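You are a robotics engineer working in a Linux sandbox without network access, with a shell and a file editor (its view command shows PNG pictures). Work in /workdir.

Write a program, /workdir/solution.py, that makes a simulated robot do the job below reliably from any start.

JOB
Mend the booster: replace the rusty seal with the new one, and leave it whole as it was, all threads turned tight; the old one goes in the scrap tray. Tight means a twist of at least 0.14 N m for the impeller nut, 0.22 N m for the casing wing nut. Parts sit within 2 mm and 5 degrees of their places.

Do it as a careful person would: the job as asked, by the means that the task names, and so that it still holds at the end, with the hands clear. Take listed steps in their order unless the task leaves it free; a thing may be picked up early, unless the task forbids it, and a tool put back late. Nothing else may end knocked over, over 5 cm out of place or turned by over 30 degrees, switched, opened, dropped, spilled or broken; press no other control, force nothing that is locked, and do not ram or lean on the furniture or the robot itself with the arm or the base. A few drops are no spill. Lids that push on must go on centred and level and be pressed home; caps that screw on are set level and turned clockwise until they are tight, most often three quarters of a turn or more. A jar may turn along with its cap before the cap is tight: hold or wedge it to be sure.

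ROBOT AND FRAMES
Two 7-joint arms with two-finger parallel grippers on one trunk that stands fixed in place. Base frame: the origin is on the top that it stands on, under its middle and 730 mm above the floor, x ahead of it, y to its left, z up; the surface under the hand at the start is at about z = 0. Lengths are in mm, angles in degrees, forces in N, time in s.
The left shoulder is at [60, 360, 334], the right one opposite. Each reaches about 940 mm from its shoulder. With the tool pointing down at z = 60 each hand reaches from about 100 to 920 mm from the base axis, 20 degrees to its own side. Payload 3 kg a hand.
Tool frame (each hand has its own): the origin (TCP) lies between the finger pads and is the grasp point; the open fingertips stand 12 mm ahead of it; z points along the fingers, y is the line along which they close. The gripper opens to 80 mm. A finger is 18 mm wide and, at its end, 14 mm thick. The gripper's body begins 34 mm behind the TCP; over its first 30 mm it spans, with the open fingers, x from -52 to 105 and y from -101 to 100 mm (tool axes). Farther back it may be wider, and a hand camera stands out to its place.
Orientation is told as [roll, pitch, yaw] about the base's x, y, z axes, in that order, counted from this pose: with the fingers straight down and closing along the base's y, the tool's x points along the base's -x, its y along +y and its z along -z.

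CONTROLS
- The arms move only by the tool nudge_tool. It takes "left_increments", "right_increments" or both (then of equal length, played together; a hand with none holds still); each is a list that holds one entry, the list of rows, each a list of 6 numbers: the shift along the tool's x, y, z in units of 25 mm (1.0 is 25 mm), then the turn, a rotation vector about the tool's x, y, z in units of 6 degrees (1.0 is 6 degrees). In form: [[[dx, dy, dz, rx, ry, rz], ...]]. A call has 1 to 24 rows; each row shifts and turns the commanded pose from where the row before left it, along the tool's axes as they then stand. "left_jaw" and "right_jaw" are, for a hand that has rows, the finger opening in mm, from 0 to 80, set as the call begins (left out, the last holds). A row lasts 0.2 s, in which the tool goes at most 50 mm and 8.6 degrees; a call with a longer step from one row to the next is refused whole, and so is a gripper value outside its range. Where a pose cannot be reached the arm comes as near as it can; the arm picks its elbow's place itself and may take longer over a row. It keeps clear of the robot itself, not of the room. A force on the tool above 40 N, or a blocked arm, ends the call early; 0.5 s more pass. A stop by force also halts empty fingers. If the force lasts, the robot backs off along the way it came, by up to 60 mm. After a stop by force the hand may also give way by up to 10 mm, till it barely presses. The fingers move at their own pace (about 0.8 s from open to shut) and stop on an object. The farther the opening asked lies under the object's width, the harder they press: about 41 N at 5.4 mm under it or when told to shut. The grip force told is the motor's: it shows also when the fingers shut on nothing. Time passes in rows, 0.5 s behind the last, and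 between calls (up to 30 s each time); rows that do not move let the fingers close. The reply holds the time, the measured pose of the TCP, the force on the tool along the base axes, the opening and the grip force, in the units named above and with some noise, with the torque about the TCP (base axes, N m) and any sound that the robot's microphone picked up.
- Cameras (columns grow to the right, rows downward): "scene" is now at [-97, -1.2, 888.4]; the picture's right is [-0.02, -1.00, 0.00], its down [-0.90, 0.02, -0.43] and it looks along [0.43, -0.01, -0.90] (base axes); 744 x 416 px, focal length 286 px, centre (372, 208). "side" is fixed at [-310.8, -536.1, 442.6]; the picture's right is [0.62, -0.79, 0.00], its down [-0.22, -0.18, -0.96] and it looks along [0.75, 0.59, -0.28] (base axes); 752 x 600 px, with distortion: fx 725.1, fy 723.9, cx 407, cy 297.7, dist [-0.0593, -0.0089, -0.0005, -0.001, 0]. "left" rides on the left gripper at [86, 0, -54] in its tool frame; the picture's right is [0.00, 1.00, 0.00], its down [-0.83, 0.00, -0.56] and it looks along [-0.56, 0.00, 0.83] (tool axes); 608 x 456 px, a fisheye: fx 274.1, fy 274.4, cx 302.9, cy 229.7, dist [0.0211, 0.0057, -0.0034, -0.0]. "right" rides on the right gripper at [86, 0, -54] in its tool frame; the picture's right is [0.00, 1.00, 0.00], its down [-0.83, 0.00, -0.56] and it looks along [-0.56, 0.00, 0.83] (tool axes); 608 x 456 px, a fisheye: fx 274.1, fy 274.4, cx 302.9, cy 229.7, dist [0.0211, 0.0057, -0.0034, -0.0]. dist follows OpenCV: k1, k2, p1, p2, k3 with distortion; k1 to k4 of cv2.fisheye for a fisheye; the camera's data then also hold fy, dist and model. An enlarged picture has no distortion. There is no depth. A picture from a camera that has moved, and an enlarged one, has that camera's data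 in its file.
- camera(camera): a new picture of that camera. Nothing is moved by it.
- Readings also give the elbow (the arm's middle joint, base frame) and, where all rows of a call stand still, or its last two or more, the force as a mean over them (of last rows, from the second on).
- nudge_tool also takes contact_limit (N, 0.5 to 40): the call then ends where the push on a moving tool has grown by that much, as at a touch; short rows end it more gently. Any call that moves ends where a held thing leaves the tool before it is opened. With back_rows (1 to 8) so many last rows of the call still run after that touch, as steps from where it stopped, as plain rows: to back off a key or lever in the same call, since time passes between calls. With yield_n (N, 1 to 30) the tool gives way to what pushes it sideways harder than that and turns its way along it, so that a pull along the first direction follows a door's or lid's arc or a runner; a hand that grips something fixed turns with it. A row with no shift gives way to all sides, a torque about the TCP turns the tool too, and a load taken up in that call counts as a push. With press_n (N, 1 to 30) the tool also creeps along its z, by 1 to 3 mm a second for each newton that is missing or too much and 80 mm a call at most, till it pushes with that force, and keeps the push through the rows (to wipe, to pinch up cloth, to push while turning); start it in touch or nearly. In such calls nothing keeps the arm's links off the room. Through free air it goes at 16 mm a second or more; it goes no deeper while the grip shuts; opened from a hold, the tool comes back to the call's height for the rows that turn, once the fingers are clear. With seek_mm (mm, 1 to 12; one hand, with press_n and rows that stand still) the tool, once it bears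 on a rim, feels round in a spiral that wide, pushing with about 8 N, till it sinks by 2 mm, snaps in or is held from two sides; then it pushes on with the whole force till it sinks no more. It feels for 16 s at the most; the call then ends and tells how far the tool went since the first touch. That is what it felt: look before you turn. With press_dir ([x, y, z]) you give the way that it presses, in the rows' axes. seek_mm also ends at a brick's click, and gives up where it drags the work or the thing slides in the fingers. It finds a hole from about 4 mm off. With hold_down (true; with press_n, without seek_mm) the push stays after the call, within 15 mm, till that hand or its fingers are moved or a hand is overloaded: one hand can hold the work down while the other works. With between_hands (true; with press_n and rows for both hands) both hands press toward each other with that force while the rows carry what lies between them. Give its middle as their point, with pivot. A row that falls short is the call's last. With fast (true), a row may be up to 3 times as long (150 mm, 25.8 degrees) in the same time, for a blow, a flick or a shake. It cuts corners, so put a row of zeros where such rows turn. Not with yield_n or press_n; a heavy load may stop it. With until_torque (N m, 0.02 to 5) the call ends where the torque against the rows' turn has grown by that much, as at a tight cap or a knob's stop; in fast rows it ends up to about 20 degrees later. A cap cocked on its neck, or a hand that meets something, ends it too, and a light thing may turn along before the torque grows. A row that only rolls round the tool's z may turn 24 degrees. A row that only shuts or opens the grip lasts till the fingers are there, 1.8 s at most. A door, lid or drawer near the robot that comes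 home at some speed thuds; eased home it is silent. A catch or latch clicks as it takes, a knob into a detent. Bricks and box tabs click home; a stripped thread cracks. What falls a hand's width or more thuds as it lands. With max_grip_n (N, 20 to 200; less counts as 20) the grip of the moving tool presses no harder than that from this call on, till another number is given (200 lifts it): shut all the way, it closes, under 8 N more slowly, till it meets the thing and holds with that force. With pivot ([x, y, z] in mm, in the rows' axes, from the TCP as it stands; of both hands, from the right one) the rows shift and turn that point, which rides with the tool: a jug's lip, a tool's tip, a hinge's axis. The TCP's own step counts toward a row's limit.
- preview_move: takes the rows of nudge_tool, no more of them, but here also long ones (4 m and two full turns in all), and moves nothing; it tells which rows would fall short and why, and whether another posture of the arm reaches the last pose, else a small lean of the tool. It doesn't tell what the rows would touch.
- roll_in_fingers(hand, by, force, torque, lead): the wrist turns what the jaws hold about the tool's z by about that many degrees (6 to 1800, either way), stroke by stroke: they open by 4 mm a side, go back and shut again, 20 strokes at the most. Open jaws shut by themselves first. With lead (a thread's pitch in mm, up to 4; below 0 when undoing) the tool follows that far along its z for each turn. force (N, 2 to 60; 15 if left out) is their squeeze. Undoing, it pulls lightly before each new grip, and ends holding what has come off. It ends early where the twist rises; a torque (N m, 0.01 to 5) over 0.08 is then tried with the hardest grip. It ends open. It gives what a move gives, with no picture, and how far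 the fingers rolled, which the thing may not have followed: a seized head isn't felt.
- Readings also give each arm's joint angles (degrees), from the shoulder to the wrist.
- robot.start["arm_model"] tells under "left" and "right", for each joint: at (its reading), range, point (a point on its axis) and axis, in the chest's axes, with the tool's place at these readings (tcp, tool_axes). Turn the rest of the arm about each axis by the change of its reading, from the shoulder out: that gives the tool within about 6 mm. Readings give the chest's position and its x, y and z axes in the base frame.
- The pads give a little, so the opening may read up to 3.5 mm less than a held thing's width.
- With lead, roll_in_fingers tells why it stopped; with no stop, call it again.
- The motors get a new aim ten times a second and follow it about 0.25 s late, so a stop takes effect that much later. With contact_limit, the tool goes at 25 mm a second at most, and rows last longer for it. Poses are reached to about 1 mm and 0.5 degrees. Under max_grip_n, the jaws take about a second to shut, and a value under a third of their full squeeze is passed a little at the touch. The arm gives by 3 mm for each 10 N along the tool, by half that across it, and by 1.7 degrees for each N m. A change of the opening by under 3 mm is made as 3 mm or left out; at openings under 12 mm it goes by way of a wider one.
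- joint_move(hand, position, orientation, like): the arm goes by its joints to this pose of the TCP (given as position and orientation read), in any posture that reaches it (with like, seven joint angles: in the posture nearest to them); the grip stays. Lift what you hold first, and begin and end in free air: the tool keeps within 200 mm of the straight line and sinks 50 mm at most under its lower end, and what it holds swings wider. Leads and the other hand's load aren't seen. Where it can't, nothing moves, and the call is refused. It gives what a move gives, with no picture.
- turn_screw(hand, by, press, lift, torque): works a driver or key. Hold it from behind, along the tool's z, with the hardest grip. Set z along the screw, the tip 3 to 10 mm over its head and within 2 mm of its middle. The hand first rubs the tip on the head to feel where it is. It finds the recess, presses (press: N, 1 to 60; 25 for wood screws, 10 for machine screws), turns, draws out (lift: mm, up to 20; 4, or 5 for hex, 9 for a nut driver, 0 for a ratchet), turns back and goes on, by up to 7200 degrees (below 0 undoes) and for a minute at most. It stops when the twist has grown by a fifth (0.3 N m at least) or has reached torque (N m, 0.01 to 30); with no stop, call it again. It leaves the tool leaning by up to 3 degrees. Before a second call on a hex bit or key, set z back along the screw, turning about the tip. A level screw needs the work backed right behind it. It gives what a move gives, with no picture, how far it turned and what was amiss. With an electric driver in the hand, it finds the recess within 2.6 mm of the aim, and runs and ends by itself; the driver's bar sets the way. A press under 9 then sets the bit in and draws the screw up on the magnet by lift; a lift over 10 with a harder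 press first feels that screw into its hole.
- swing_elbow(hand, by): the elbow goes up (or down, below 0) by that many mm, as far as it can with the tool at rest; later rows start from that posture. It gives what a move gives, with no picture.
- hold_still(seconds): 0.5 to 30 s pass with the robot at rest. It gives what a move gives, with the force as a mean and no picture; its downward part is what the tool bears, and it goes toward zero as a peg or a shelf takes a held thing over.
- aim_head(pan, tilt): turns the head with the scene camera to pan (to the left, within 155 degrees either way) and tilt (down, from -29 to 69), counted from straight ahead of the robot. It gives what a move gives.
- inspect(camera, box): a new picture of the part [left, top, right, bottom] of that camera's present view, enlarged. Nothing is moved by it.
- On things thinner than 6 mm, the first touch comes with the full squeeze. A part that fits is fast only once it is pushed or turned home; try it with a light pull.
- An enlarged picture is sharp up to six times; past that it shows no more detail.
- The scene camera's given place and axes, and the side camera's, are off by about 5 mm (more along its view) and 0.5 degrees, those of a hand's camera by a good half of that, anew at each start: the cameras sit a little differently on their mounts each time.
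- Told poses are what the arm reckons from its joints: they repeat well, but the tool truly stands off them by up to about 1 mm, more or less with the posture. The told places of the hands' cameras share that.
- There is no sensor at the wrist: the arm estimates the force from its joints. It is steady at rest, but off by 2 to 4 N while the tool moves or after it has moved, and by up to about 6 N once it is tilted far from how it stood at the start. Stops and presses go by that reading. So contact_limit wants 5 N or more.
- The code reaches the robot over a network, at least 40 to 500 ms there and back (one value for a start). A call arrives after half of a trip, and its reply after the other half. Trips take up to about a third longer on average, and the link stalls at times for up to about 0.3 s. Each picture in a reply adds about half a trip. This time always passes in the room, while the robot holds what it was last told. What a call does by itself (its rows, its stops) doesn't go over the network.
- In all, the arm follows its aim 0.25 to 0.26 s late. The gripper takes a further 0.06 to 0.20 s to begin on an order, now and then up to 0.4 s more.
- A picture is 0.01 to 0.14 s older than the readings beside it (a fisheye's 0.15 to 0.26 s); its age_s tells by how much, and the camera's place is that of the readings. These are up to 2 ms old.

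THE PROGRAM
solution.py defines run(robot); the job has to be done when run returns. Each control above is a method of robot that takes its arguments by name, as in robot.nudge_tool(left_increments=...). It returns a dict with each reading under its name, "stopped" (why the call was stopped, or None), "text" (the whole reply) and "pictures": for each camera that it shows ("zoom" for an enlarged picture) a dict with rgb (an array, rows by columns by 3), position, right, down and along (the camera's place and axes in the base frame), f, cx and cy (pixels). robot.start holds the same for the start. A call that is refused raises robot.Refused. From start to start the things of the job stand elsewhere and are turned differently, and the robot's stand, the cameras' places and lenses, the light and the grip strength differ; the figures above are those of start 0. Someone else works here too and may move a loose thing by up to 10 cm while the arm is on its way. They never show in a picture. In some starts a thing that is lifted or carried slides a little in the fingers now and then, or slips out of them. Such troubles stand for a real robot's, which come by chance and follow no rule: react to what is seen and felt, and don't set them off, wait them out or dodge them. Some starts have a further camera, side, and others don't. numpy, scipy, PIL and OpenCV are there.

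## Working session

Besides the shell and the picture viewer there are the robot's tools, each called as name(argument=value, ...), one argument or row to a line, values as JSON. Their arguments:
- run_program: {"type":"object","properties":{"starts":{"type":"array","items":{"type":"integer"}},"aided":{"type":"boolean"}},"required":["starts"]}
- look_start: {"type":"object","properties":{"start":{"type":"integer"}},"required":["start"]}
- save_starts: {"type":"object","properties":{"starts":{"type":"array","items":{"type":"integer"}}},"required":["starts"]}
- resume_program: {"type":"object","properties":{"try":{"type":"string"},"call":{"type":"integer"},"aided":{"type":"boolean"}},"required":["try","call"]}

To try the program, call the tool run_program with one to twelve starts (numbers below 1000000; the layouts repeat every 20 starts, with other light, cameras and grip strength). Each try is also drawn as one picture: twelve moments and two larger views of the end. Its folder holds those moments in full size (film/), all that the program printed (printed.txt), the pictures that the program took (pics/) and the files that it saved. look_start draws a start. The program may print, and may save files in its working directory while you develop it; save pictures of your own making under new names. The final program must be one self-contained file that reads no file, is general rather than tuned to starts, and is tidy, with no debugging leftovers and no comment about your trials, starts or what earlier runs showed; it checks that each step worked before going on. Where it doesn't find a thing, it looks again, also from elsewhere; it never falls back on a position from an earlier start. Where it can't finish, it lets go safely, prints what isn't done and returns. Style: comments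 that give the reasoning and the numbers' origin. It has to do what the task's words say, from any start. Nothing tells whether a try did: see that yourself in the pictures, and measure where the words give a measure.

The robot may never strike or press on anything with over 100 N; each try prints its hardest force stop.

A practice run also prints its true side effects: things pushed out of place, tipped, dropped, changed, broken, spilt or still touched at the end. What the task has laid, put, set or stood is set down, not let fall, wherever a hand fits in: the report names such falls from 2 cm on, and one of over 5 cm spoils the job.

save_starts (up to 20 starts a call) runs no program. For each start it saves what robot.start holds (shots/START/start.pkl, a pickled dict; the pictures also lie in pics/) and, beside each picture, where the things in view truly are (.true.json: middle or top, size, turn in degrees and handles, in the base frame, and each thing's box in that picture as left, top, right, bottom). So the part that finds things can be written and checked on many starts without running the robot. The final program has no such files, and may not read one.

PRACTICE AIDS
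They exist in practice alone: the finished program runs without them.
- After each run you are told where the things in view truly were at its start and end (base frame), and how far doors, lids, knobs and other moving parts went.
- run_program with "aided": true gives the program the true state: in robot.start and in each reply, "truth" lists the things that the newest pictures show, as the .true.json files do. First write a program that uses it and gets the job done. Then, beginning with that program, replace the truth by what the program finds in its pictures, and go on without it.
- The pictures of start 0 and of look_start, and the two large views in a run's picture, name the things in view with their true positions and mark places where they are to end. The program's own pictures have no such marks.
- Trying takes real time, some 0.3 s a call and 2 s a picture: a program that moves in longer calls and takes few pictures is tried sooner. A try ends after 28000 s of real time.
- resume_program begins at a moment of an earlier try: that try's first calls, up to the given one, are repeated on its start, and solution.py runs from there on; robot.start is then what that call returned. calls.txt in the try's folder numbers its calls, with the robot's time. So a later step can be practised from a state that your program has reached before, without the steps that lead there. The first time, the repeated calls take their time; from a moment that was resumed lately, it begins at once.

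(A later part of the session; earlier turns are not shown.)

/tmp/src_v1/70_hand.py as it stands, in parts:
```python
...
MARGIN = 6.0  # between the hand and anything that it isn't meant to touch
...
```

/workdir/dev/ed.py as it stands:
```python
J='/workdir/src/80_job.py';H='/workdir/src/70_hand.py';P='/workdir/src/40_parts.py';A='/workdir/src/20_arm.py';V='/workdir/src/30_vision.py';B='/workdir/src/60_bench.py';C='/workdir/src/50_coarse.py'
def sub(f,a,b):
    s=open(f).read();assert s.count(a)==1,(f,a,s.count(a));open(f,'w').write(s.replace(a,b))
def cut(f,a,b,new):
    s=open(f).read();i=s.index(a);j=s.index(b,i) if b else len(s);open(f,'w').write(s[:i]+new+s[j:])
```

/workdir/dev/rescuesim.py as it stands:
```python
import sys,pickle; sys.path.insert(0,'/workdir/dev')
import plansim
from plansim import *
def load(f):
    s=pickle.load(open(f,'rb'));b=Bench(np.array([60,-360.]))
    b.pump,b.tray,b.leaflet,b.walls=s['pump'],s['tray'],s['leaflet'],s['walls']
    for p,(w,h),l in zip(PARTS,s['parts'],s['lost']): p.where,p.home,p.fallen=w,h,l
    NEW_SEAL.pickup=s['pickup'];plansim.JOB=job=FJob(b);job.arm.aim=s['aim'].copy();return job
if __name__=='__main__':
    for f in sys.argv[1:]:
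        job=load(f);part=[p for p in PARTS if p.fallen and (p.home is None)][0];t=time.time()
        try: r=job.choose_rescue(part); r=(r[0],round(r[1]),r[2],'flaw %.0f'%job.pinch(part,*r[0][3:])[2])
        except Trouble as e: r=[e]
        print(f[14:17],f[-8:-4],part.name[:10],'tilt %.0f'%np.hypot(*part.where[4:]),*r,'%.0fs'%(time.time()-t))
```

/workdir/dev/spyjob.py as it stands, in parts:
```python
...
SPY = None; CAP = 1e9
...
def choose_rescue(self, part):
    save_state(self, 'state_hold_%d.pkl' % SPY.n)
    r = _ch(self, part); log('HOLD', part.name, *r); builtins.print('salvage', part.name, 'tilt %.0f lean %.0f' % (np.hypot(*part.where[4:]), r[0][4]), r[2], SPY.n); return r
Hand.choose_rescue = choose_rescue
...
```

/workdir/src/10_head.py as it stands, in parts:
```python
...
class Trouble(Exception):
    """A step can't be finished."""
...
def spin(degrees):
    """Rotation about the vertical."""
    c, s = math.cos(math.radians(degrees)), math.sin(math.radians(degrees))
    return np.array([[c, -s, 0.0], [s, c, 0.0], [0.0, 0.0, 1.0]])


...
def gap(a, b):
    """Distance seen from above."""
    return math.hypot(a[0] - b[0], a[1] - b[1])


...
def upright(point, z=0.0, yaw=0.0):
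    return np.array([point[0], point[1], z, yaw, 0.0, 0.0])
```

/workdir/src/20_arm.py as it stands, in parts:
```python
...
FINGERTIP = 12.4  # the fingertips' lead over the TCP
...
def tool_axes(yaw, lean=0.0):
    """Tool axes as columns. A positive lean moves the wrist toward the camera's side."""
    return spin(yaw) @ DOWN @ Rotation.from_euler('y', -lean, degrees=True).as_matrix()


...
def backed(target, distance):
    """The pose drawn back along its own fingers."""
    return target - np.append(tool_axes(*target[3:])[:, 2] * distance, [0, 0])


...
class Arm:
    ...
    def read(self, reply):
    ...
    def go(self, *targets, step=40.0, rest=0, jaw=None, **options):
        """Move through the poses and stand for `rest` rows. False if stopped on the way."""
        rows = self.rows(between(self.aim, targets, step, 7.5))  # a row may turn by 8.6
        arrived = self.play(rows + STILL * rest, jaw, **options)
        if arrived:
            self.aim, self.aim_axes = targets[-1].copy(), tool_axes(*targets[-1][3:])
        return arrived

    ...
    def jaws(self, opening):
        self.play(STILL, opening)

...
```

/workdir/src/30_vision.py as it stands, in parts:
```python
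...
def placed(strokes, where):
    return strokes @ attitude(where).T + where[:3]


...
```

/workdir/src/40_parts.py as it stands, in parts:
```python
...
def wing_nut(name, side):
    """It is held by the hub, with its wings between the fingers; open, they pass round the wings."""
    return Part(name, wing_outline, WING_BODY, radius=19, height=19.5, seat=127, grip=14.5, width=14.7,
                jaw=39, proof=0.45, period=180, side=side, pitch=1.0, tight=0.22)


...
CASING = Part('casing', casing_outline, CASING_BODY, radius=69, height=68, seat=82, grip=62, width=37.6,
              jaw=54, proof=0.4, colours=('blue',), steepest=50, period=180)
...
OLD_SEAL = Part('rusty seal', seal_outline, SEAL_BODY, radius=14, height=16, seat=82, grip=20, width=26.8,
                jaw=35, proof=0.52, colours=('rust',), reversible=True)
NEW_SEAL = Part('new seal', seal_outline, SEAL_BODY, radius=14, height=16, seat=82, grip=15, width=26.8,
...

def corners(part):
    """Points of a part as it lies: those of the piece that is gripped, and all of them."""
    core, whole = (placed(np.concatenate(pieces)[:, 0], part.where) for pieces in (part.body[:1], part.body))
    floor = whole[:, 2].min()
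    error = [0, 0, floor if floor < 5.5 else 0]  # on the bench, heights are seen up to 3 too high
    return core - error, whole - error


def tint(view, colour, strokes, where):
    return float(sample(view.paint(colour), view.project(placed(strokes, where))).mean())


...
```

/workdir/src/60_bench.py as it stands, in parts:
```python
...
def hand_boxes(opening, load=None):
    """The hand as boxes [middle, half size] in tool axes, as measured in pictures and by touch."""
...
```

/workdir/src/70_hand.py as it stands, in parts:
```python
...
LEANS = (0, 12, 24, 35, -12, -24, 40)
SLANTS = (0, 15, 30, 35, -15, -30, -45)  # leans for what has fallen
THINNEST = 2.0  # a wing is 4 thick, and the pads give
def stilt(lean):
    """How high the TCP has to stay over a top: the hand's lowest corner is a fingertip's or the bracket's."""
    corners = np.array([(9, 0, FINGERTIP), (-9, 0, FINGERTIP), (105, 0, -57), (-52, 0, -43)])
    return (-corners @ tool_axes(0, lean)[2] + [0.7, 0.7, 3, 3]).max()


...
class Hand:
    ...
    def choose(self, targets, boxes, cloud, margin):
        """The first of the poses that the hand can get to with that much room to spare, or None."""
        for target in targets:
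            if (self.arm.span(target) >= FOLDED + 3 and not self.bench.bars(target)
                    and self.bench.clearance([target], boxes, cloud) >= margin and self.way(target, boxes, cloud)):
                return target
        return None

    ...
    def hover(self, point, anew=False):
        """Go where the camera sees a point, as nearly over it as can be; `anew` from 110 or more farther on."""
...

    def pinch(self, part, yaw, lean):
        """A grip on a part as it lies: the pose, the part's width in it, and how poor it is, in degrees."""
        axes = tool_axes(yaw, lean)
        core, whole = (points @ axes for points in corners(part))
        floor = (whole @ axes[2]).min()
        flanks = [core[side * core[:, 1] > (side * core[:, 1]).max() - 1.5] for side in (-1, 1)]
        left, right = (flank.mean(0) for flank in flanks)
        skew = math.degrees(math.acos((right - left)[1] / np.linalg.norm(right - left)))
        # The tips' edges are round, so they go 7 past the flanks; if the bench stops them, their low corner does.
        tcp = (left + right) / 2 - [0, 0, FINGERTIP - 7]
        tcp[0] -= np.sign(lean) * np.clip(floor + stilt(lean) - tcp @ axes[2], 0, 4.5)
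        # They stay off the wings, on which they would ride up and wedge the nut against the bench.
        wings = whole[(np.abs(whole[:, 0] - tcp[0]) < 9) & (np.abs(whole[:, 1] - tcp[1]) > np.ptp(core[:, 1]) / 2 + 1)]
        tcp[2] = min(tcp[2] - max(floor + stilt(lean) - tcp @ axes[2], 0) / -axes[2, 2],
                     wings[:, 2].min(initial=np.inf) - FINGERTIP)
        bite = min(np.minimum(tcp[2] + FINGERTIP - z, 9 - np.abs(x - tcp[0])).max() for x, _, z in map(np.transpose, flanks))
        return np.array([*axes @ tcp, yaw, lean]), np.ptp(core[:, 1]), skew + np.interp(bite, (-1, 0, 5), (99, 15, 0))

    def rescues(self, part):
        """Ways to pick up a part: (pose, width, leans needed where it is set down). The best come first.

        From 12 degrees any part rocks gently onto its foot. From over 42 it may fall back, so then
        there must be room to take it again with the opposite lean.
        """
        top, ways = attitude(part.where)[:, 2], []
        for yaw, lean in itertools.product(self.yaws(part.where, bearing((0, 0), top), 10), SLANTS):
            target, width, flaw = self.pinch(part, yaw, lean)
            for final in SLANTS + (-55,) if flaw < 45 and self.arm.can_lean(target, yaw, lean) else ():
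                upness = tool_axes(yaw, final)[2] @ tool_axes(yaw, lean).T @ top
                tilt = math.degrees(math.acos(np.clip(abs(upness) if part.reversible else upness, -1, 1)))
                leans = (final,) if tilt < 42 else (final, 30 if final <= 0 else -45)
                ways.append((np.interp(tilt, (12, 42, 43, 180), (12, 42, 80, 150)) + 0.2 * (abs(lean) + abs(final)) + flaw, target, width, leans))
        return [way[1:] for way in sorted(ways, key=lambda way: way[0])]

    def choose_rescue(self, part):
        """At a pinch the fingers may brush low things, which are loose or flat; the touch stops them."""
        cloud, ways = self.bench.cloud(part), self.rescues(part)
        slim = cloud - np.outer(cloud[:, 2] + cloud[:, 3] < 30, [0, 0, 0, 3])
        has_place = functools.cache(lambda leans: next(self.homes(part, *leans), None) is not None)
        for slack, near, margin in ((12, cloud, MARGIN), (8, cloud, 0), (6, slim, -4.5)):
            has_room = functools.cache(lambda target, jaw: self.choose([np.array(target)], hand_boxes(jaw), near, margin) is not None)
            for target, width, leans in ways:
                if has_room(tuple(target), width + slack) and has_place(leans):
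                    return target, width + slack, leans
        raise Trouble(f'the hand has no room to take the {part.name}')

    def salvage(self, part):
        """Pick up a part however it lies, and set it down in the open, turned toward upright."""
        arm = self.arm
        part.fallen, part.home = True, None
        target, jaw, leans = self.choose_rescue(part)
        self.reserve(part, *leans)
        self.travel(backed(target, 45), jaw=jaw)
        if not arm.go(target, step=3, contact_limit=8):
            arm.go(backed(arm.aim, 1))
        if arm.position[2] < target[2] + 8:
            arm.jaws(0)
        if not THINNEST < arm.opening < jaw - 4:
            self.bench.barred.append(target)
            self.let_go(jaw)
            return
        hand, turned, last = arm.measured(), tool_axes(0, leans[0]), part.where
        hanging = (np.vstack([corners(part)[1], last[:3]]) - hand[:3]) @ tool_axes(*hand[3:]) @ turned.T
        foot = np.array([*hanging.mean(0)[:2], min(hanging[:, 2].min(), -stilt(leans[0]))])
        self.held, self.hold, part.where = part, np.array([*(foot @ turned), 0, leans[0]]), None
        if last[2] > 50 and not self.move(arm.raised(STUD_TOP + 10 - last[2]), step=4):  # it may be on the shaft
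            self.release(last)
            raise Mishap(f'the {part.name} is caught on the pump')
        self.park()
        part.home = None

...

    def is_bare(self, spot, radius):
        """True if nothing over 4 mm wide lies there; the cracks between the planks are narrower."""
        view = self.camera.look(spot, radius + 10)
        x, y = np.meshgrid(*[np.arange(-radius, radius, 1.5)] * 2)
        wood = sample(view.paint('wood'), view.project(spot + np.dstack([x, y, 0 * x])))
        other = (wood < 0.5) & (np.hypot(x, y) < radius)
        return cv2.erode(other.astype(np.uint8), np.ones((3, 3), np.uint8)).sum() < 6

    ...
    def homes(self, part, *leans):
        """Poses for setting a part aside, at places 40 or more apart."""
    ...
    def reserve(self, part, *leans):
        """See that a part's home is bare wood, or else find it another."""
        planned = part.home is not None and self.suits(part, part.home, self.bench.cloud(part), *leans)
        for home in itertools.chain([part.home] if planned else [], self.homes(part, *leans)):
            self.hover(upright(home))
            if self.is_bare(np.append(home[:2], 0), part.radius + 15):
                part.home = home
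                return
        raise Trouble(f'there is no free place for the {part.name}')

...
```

View /tmp/m1.png

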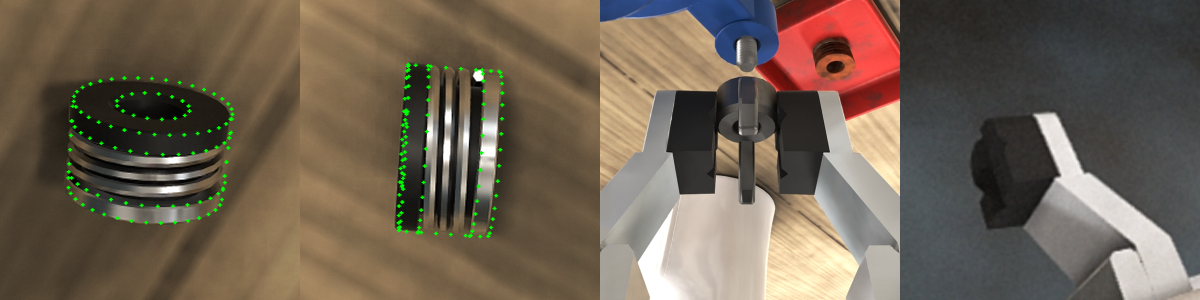

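```bash
cd /workdir; python3 - <<'E'
import sys; sys.path.insert(0,'dev')
from ed import *
cut(P,"def corners(part):","def tint(view",'''def corners(part):
    """Points of a part as it lies. Of the casing, only the inlet pipe fits between the fingers."""
    points = placed(np.concatenate(part.body[:1] if part is CASING else part.body)[:, 0], part.where)
    floor = points[:, 2].min()
    return points - [0, 0, floor if floor < 5.5 else 0]  # on the bench, heights are seen up to 3 too high


''')
cut(H,"    def pinch(self","    def rescues",'''    def pinch(self, part, yaw, lean):
        """A grip on a part as it lies: the pose, the part's width in it, and how poor it is, in degrees."""
        axes = tool_axes(yaw, lean)
        points = corners(part) @ axes
        flanks = [points[side * points[:, 1] > (side * points[:, 1]).max() - 1] for side in (-1, 1)]
        left, right = (flank.mean(0) for flank in flanks)
        skew = math.degrees(math.acos((right - left)[1] / np.linalg.norm(right - left)))
        # The tips go 7 past the flanks. If the bench stops them, their low corner takes the part.
        tcp, lowest = (left + right) / 2 - [0, 0, FINGERTIP - 7], (points @ axes[2]).min() + stilt(lean)
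        tcp[0] -= np.sign(lean) * np.clip(lowest - tcp @ axes[2], 0, 4.5)
        tcp[2] += max(lowest - tcp @ axes[2], 0) / axes[2, 2]
        bite = min(np.minimum(FINGERTIP - z, 9 - np.abs(x)).max() for x, _, z in ((flank - tcp).T for flank in flanks))
        return np.array([*axes @ tcp, yaw, lean]), np.ptp(points[:, 1]), 2 * skew + np.interp(bite, (1, 3, 5), (99, 10, 0))

''')
sub(H,"+ [0.7, 0.7, 3, 3]).max()","+ [0, 0, 3, 3]).max()")
sub(H,"SLANTS = (0, 15, 30, 35, -15, -30, -45)","SLANTS = (0, 12, 24, 35, -15, -30, -45)")
sub(H,"SLANTS + (-55,) if","SLANTS + (-55, -63) if")
sub(H,"(final, 30 if final","(final, 24 if final")
sub(H,"""        if not arm.go(target, step=3, contact_limit=8):
            arm.go(backed(arm.aim, 1))
        if arm.position[2] < target[2] + 8:
            arm.jaws(0)
        if not THINNEST < arm.opening < jaw - 4:
""","""        arm.go(backed(target, -1.5), step=2, contact_limit=8)
        # Fingers that slid over the part would wedge it against the bench, so at first they stop short.
        for opening in (width - 6, 0):
            if arm.position[2] < target[2] + 8 and arm.opening > width - 5:
                arm.jaws(opening)
        if not width - 5 < arm.opening < width + 3:
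""")
sub(H,"target, jaw, leans = self.choose_rescue(part)","target, width, jaw, leans = self.choose_rescue(part)")
cut(H,"    def choose_rescue(self","    def salvage",'''    def choose_rescue(self, part):
        """The best of these ways that there is room for, with the opening to use.

        At a pinch the hand stands aside and one finger draws the part in. Last, the fingers may brush
        low things, which are loose or flat.
        """
        cloud, ways = self.bench.cloud(part), self.rescues(part)
        cloud = cloud[np.linalg.norm(cloud[:, :2] - corners(part).mean(0)[:2], axis=1) > 6]  # a shaft in its bore
        slim = cloud - np.outer(cloud[:, 2] + cloud[:, 3] < 30, [0, 0, 0, 3])
        has_place = functools.cache(lambda leans: next(self.homes(part, *leans), None) is not None)
        for slack, asides, near, margin in ((12, [0], cloud, MARGIN), (8, [0, -20, 20], cloud, 0),
                                            (6, [0, -20, 20], slim, -5.5)):
            tried = set()
            for (centred, width, leans), aside in itertools.product(ways, asides):
                target, jaw = centred + [*aside * spin(centred[3])[:, 1], 0, 0], width + slack + 2 * abs(aside)
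                if jaw > 80 or tuple(target) in tried:
                    continue
                if self.choose([target], hand_boxes(jaw), near, margin) is None:
                    tried.add(tuple(target))
                elif has_place(leans):
                    return target, width, jaw, leans
        raise Trouble(f'the hand has no room to take the {part.name}')

''')
sub(H,"""            self.hover(upright(home))
            if self.is_bare(np.append(home[:2], 0), part.radius + 15):
""","""            if (part.where is not None and gap(part.where, home) < 2 * part.radius) or self.is_bare(home, part.radius + 15):
""")
sub(H,'''    def is_bare(self, spot, radius):
        """True if nothing over 4 mm wide lies there; the cracks between the planks are narrower."""
''','''    def is_bare(self, home, radius):
        """True if nothing over 4 mm wide lies there; the cracks between the planks are narrower."""
        spot = np.append(home[:2], 0)
        self.hover(spot)
''')
sub(H,"See that a part's home is bare wood, or else","See that nothing else lies at a part's home, or else")
s=open(P).read().replace("proof=0.52","proof=0.45");open(P,'w').write(s)
sub('/workdir/dev/spyjob.py',"r[2], SPY.n); return r","r[3], SPY.n); return r")
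sub('/workdir/dev/rescuesim.py',"round(r[1]),r[2],","round(r[1]),round(r[2]),r[3],")
E
sed -n '/def way/,/return None/p' src/70_hand.py | head -8; python3 dev/rescuesim.py runs/040_start379/state_hold* runs/040_start371/state_hold* runs/039*/state_hold_5* runs/041_start3{60,71,79}/state_hold*
```

```text
    def way(self, target, boxes, cloud):
        """Up, across and down along the fingers; by way of the pump, or over the leaflet, if need be."""
        low = self.height()
        start, end = aloft(self.arm.aim, low), aloft(target, low)
        over_pump = pose(self.bench.pump, low, (start[3] + end[3]) / 2)
        least = min(0, self.bench.clearance([start], boxes, cloud) - 1)
        for z, stops in itertools.product(sorted({low, low + 18, TRAVEL, 290, 350}), ([], [over_pump])):
            corners = [pose(there, max(there[2], z), *there[3:]) for there in (start, *stops, end)]
379 1042 left wing  tilt 116 [ 453.16 -307.88   12.4     4.22    0.  ] 37 49 (-63, 24) flaw 7 1s
379 1092 left wing  tilt 119 [ 404.42 -258.02   12.4    11.85    0.  ] 37 49 (-63, 24) flaw 2 1s
379 1156 left wing  tilt 117 [ 419.09 -207.54   12.4   -10.72    0.  ] 37 49 (-63, 24) flaw 8 1s
379 1212 left wing  tilt 117 [ 403.03 -257.83   12.4     7.12    0.  ] 37 49 (-63, 24) flaw 3 1s
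379 1279 left wing  tilt 117 [ 418.84 -206.44   12.4   -10.89    0.  ] 37 49 (-63, 24) flaw 9 1s
379 1327 left wing  tilt 119 [ 404.48 -257.17   12.4     7.1     0.  ] 37 49 (-63, 24) flaw 3 1s
379 1393 left wing  tilt 116 [ 418.9  -206.79   12.4    -9.58    0.  ] 37 49 (-63, 24) flaw 8 1s
379 _533 impeller n tilt 89 [ 528.45 -263.8    14.94  199.13   12.  ] 24 36 (-63,) flaw 2 2s
379 _754 right wing tilt 179 [ 360.01 -400.66   16.53  141.9    35.  ] 37 49 (-63, 24) flaw 4 1s
379 _827 right wing tilt 90 [ 350.62 -393.59   14.99  140.62   24.  ] 37 49 (-55,) flaw 2 0s
371 _302 impeller n tilt 0 the hand has no room to take the impeller nut 2s
346 d_50 rusty seal tilt 90 [ 434.83 -156.26   19.03   16.58  -15.  ] 30 42 (35,) flaw 27 1s
346 _531 right wing tilt 0 the hand has no room to take the right wing nut 0s
346 _576 left wing  tilt 90 [ 439.63 -402.94   13.42  -64.63    0.  ] 36 48 (-63,) flaw 25 1s
360 _392 rusty seal tilt 11 [304.78  40.87 124.51  57.09   0.  ] 28 40 (0,) flaw 1 0s
371 _191 right wing tilt 0 the hand has no room to take the right wing nut 0s
379 _417 spacer tilt 0 the hand has no room to take the spacer 1s
```

```bash
cd /workdir && ls && ls dev runs | head -150 && wc -l src/*.py
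```

```text
__pycache__
dev
pics
runs
shots
solution.py
src
start0
dev:
bak
base.py
devtools.py
ed.py
fall.py
fstat.py
full.py
lay.py
mk.sh
mont.py
off.py
plansim.py
ps.sh
rescuesim.py
showfall.py
sl.sh
spyjob.py
t10.py
t11.py
t12.py
t13.py
t20.py
t21.py
t30.py
t31.py
t32.py
t33.py
t34.py
t35.py
t37.py
t38.py
t39.py
t9.py
tw.py

runs:
002_start9
003_start9
004_start9
005_start19
005_start9
006_start9
007_start9
008_start9
009_start9
010_start0
010_start11
010_start12
010_start14
010_start15
010_start16
010_start18
010_start3
010_start4
010_start7
011_start0
011_start4
011_start9
012_start0
012_start13
012_start4
012_start9
013_start0
013_start13
013_start4
013_start9
014_start0
014_start13
014_start15
014_start4
014_start9
015_start15
015_start18
016_start0
016_start13
016_start15
016_start4
016_start9
017_start0
018_start0
019_start0
020_start0
021_start0
022_start0
023_start0
024_start13
025_start109
025_start133
025_start155
025_start178
025_start21
025_start42
025_start63
025_start84
026_start4
027_start4
028_start220
028_start221
028_start223
028_start224
028_start226
028_start227
028_start229
028_start232
028_start234
028_start235
028_start236
028_start238
029_start7
030_start2
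031_start2
032_start2
033_start240
033_start241
033_start243
033_start244
033_start245
033_start247
033_start251
033_start252
033_start254
033_start255
033_start257
033_start259
034_start300
034_start301
034_start302
034_start303
034_start305
034_start306
034_start308
034_start309
034_start313
034_start314
034_start316
034_start319
035_start301
036_start236
036_start241
036_start244
036_start247
036_start255
036_start324
036_start327
036_start330
036_start332
036_start335
036_start337
   54 src/10_head.py
  189 src/20_arm.py
  297 src/30_vision.py
  267 src/40_parts.py
   46 src/50_coarse.py
  143 src/60_bench.py
  460 src/70_hand.py
  366 src/80_job.py
 1822 total
```

```bash
cd /workdir && cat src/10_head.py src/20_arm.py
```

```text
"""Replace the rusty shaft seal of the booster pump.

The leaflet shows the stack on the upright motor: seal, spacer, impeller and impeller nut on the
shaft, and the casing over them, held by two wing nuts. The pump is fixed to the bench, so the right
arm does all the work and the left one keeps out of its way.

Lengths are in mm, angles in degrees, forces in N and torques in N m, in the base frame unless said
otherwise. A hand's pose is [x, y, z, yaw, lean]. A thing's `where` is [x, y, z, yaw, tilt about x,
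tilt about y], taken at the middle of its foot. The parts' sizes were measured in enlarged pictures.
"""
import functools
import itertools
import math
from dataclasses import dataclass
from typing import Callable

import cv2
import numpy as np
from scipy.optimize import least_squares
from scipy.spatial.transform import Rotation


class Trouble(Exception):
    """A step can't be finished."""


class Mishap(Trouble):
    """A step went wrong in a way that another try may mend."""


def spin(degrees):
    """Rotation about the vertical."""
    c, s = math.cos(math.radians(degrees)), math.sin(math.radians(degrees))
    return np.array([[c, -s, 0.0], [s, c, 0.0], [0.0, 0.0, 1.0]])


def wrap(degrees, period=360.0):
    """The equivalent angle that lies nearest to zero."""
    return (degrees + period / 2) % period - period / 2


def gap(a, b):
    """Distance seen from above."""
    return math.hypot(a[0] - b[0], a[1] - b[1])


def bearing(origin, point):
    return math.degrees(math.atan2(point[1] - origin[1], point[0] - origin[0]))


def upright(point, z=0.0, yaw=0.0):
    return np.array([point[0], point[1], z, yaw, 0.0, 0.0])


# ------------------------------------------------------------------ the arms

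DOWN = np.diag([-1.0, 1.0, -1.0])  # tool axes at roll = pitch = yaw = 0
FINGERTIP = 12.4  # the fingertips' lead over the TCP
WRIST = 207.0  # behind the TCP
FOLDED = 305.0  # with the wrist nearer to its shoulder, seen from above, the elbow swings out and down
STRETCHED = 785.0  # the farthest that it gets
TRAVEL = 215.0  # TCP height at which the empty hand passes over the pump, even with its casing askew
STILL = [[0.0] * 6]  # a row that doesn't move


def tool_axes(yaw, lean=0.0):
    """Tool axes as columns. A positive lean moves the wrist toward the camera's side."""
    return spin(yaw) @ DOWN @ Rotation.from_euler('y', -lean, degrees=True).as_matrix()


def pose(point, z, yaw, lean=0.0):
    return np.array([point[0], point[1], z, yaw, lean], float)


def backed(target, distance):
    """The pose drawn back along its own fingers."""
    return target - np.append(tool_axes(*target[3:])[:, 2] * distance, [0, 0])


def aloft(target, height=TRAVEL):
    """The pose drawn back to that height, or straight up if the fingers lie too flat for that."""
    rise = max(height - target[2], 0)
    if abs(target[4]) > 42:
        return target + [0, 0, rise, 0, 0]
    return backed(target, rise / math.cos(math.radians(target[4])))


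def between(start, targets, step, turn):
    """Poses from `start` through the targets, at most `step` mm and `turn` degrees apart."""
    poses = []
    for target in targets:
        change = target - start
        count = math.ceil(max(np.linalg.norm(change[:3]) / step, np.linalg.norm(change[3:]) / turn))
        poses += [start + change * (i + 1) / count for i in range(count)]
        start = target
    return poses or [start]


class Arm:
    """One arm. Rows are relative to a commanded pose that can't be read, so it is tracked in `aim`."""

    def __init__(self, robot, side):
        self.robot, self.side = robot, side
        self.shoulder = np.array(robot.start['arm_model'][side]['point'][0][:2])
        self.aim = np.zeros(5)
        self.read(robot.start)
        self.rebase()

    def read(self, reply):
        self.position = np.array(reply[self.side + '_position'], float)
        angles = reply[self.side + '_orientation']
        self.axes = Rotation.from_euler('xyz', angles, degrees=True).as_matrix() @ DOWN
        self.force = np.array(reply[self.side + '_ft_force'], float)
        self.twist = reply[self.side + '_moment'][2]
        self.opening = reply[self.side + '_opening']
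        self.elbow = np.array(reply[self.side + '_elbow'], float)
        self.joints = reply[self.side + '_joint angles']
        self.stop = reply['stopped'] or ''

    def measured(self):
        closing = self.axes[:, 1]
        yaw = math.degrees(math.atan2(-closing[0], closing[1]))
        yaw = self.aim[3] + wrap(yaw - self.aim[3])  # yaw counts on past 180, as the wrist does
        return np.array([*self.position, yaw, -math.degrees(math.asin(self.axes[2, 0]))])

    def rebase(self):
        """Take the measured pose for the commanded one: true in free air and after a stop."""
        self.aim, self.aim_axes = self.measured(), self.axes

    def middle_yaw(self, point):
        """The hand's yaw over a point when the last joint is mid-range; it has 164 either way."""
        return bearing(self.shoulder, point) + 45

    def span(self, there):
        """From the shoulder to the wrist, seen from above."""
        return gap(backed(there, WRIST), self.shoulder)

    def can_lean(self, point, yaw, lean):
        """Low over the bench the wrist is about straight, so it can't lean toward the shoulder."""
        return not lean or abs(wrap(yaw + 180 * (lean > 0) - bearing(self.shoulder, point))) <= 140

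    def unfolded(self, there):
        """The pose moved straight away from the shoulder, as far as the elbow needs to stay up."""
        outward = spin(bearing(self.shoulder, backed(there, WRIST)))[:, 0]
        return there + [*outward * max(FOLDED + 3 - self.span(there), 0), 0, 0]

    def rows(self, poses):
        rows, axes, place = [], self.aim_axes, self.aim[:3]
        for there in poses:
            turned = tool_axes(*there[3:])
            turn = Rotation.from_matrix(axes.T @ turned).as_rotvec(degrees=True)
            rows.append([*(axes.T @ (there[:3] - place) / 25), *(turn / 6)])
            axes, place = turned, there[:3]
        return np.array(rows).tolist()

    def play(self, rows, jaw=None, **options):
        """Send rows, 24 to a call. False if they were cut short."""
        if jaw is not None:
            options[self.side + '_jaw'] = float(np.clip(jaw, 0, 80))
        for i in range(0, len(rows), 24):
            options[self.side + '_increments'] = [rows[i:i + 24]]
            reply = self.robot.nudge_tool(**options)
            self.read(reply)
            if 'out of reach' in reply['text'] and not self.stop:
                self.stop = 'out of reach'
            if "on the row's line" in self.stop:  # a touch; it is only ever sought straight ahead
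                ahead = self.aim_axes @ rows[i][:3] / np.linalg.norm(rows[i][:3])
                self.aim[:3] += ahead * (ahead @ (self.position - self.aim[:3]))
            elif self.stop:
                self.rebase()
            if self.stop:
                return False
        return True

    def go(self, *targets, step=40.0, rest=0, jaw=None, **options):
        """Move through the poses and stand for `rest` rows. False if stopped on the way."""
        rows = self.rows(between(self.aim, targets, step, 7.5))  # a row may turn by 8.6
        arrived = self.play(rows + STILL * rest, jaw, **options)
        if arrived:
            self.aim, self.aim_axes = targets[-1].copy(), tool_axes(*targets[-1][3:])
        return arrived

    def twirl(self, *moves, jaw=None, lead_in=(), **options):
        """Moves (rows, turn, rise) along the fingers' own axis, about which a row may turn by 24."""
        rows = [[0.0, 0.0, -rise / count / 25, 0.0, 0.0, -turn / count / 6]
                for count, turn, rise in moves for _ in range(count)]
        arrived = self.play([*lead_in, *np.array(rows).tolist()], jaw, **options)
        if arrived:
            _, turn, rise = np.sum(moves, axis=0)
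            self.aim = self.aim + [*(-rise * self.aim_axes[:, 2]), turn, 0]
            self.aim_axes = self.aim_axes @ spin(-turn)
        return arrived

    def settle(self, target):
        """Go to a near pose in free air and take out the tracking's drift."""
        for _ in range(3):
            if not self.go(target, step=10, rest=1):
                return False
            self.trim(0.7)
            if np.abs(self.position - target[:3]).max() < 0.4:
                break
        return True

    def trim(self, gain):
        """In free air, put a share of the miss down to drift; the rest is the arm's scatter of 0.3 mm."""
        self.aim[:3] += gain * (self.position - self.aim[:3])

    def raised(self, rise):
        return self.aim + [0, 0, rise, 0, 0]

    def jaws(self, opening):
        self.play(STILL, opening)

    def raise_elbow(self):
        """Left to itself the elbow drifts sideways, and the forearm would sweep where it isn't expected."""
        aside = ((self.elbow[:2] - self.shoulder) @ spin(bearing(self.shoulder, self.position))[:2, :2])[1]
        if abs(aside) > 25:
            self.read(self.robot.swing_elbow(hand=self.side, by=200))

    def untwist(self):
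        """With the upper arm upright, joints 1 and 3 can wind against each other unseen."""
        turn = Rotation.from_matrix(tool_axes(*self.aim[3:]) @ DOWN).as_euler('xyz', degrees=True)
        for _ in range(3):
            if abs(self.joints[2]) < 75:
                return
            like = self.joints + np.sign(self.joints[2]) * np.array([60, 0, -60, 0, 0, 0, 0])
            try:
                self.read(self.robot.joint_move(hand=self.side, position=self.aim[:3].tolist(),
                                                orientation=turn.tolist(), like=like.tolist()))
            except self.robot.Refused:
                return  # a wound posture still works; it only leaves less range
            self.rebase()

    def can_reach(self, *targets):
        """The robot's own verdict on a way; it knows its joints, its trunk and the other arm."""
        poses = between(self.aim, targets, 10, 3)
        if not all(min(FOLDED, self.span(self.aim) - 1) <= self.span(there) <= STRETCHED for there in poses):
            return False
        poses = [poses[round(i)] for i in np.linspace(len(poses) - 1, 0, 24, endpoint=False)[::-1]]
        reply = self.robot.preview_move(**{self.side + '_increments': [self.rows(poses)]})
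        return 'every row is in reach' in reply['text']
```

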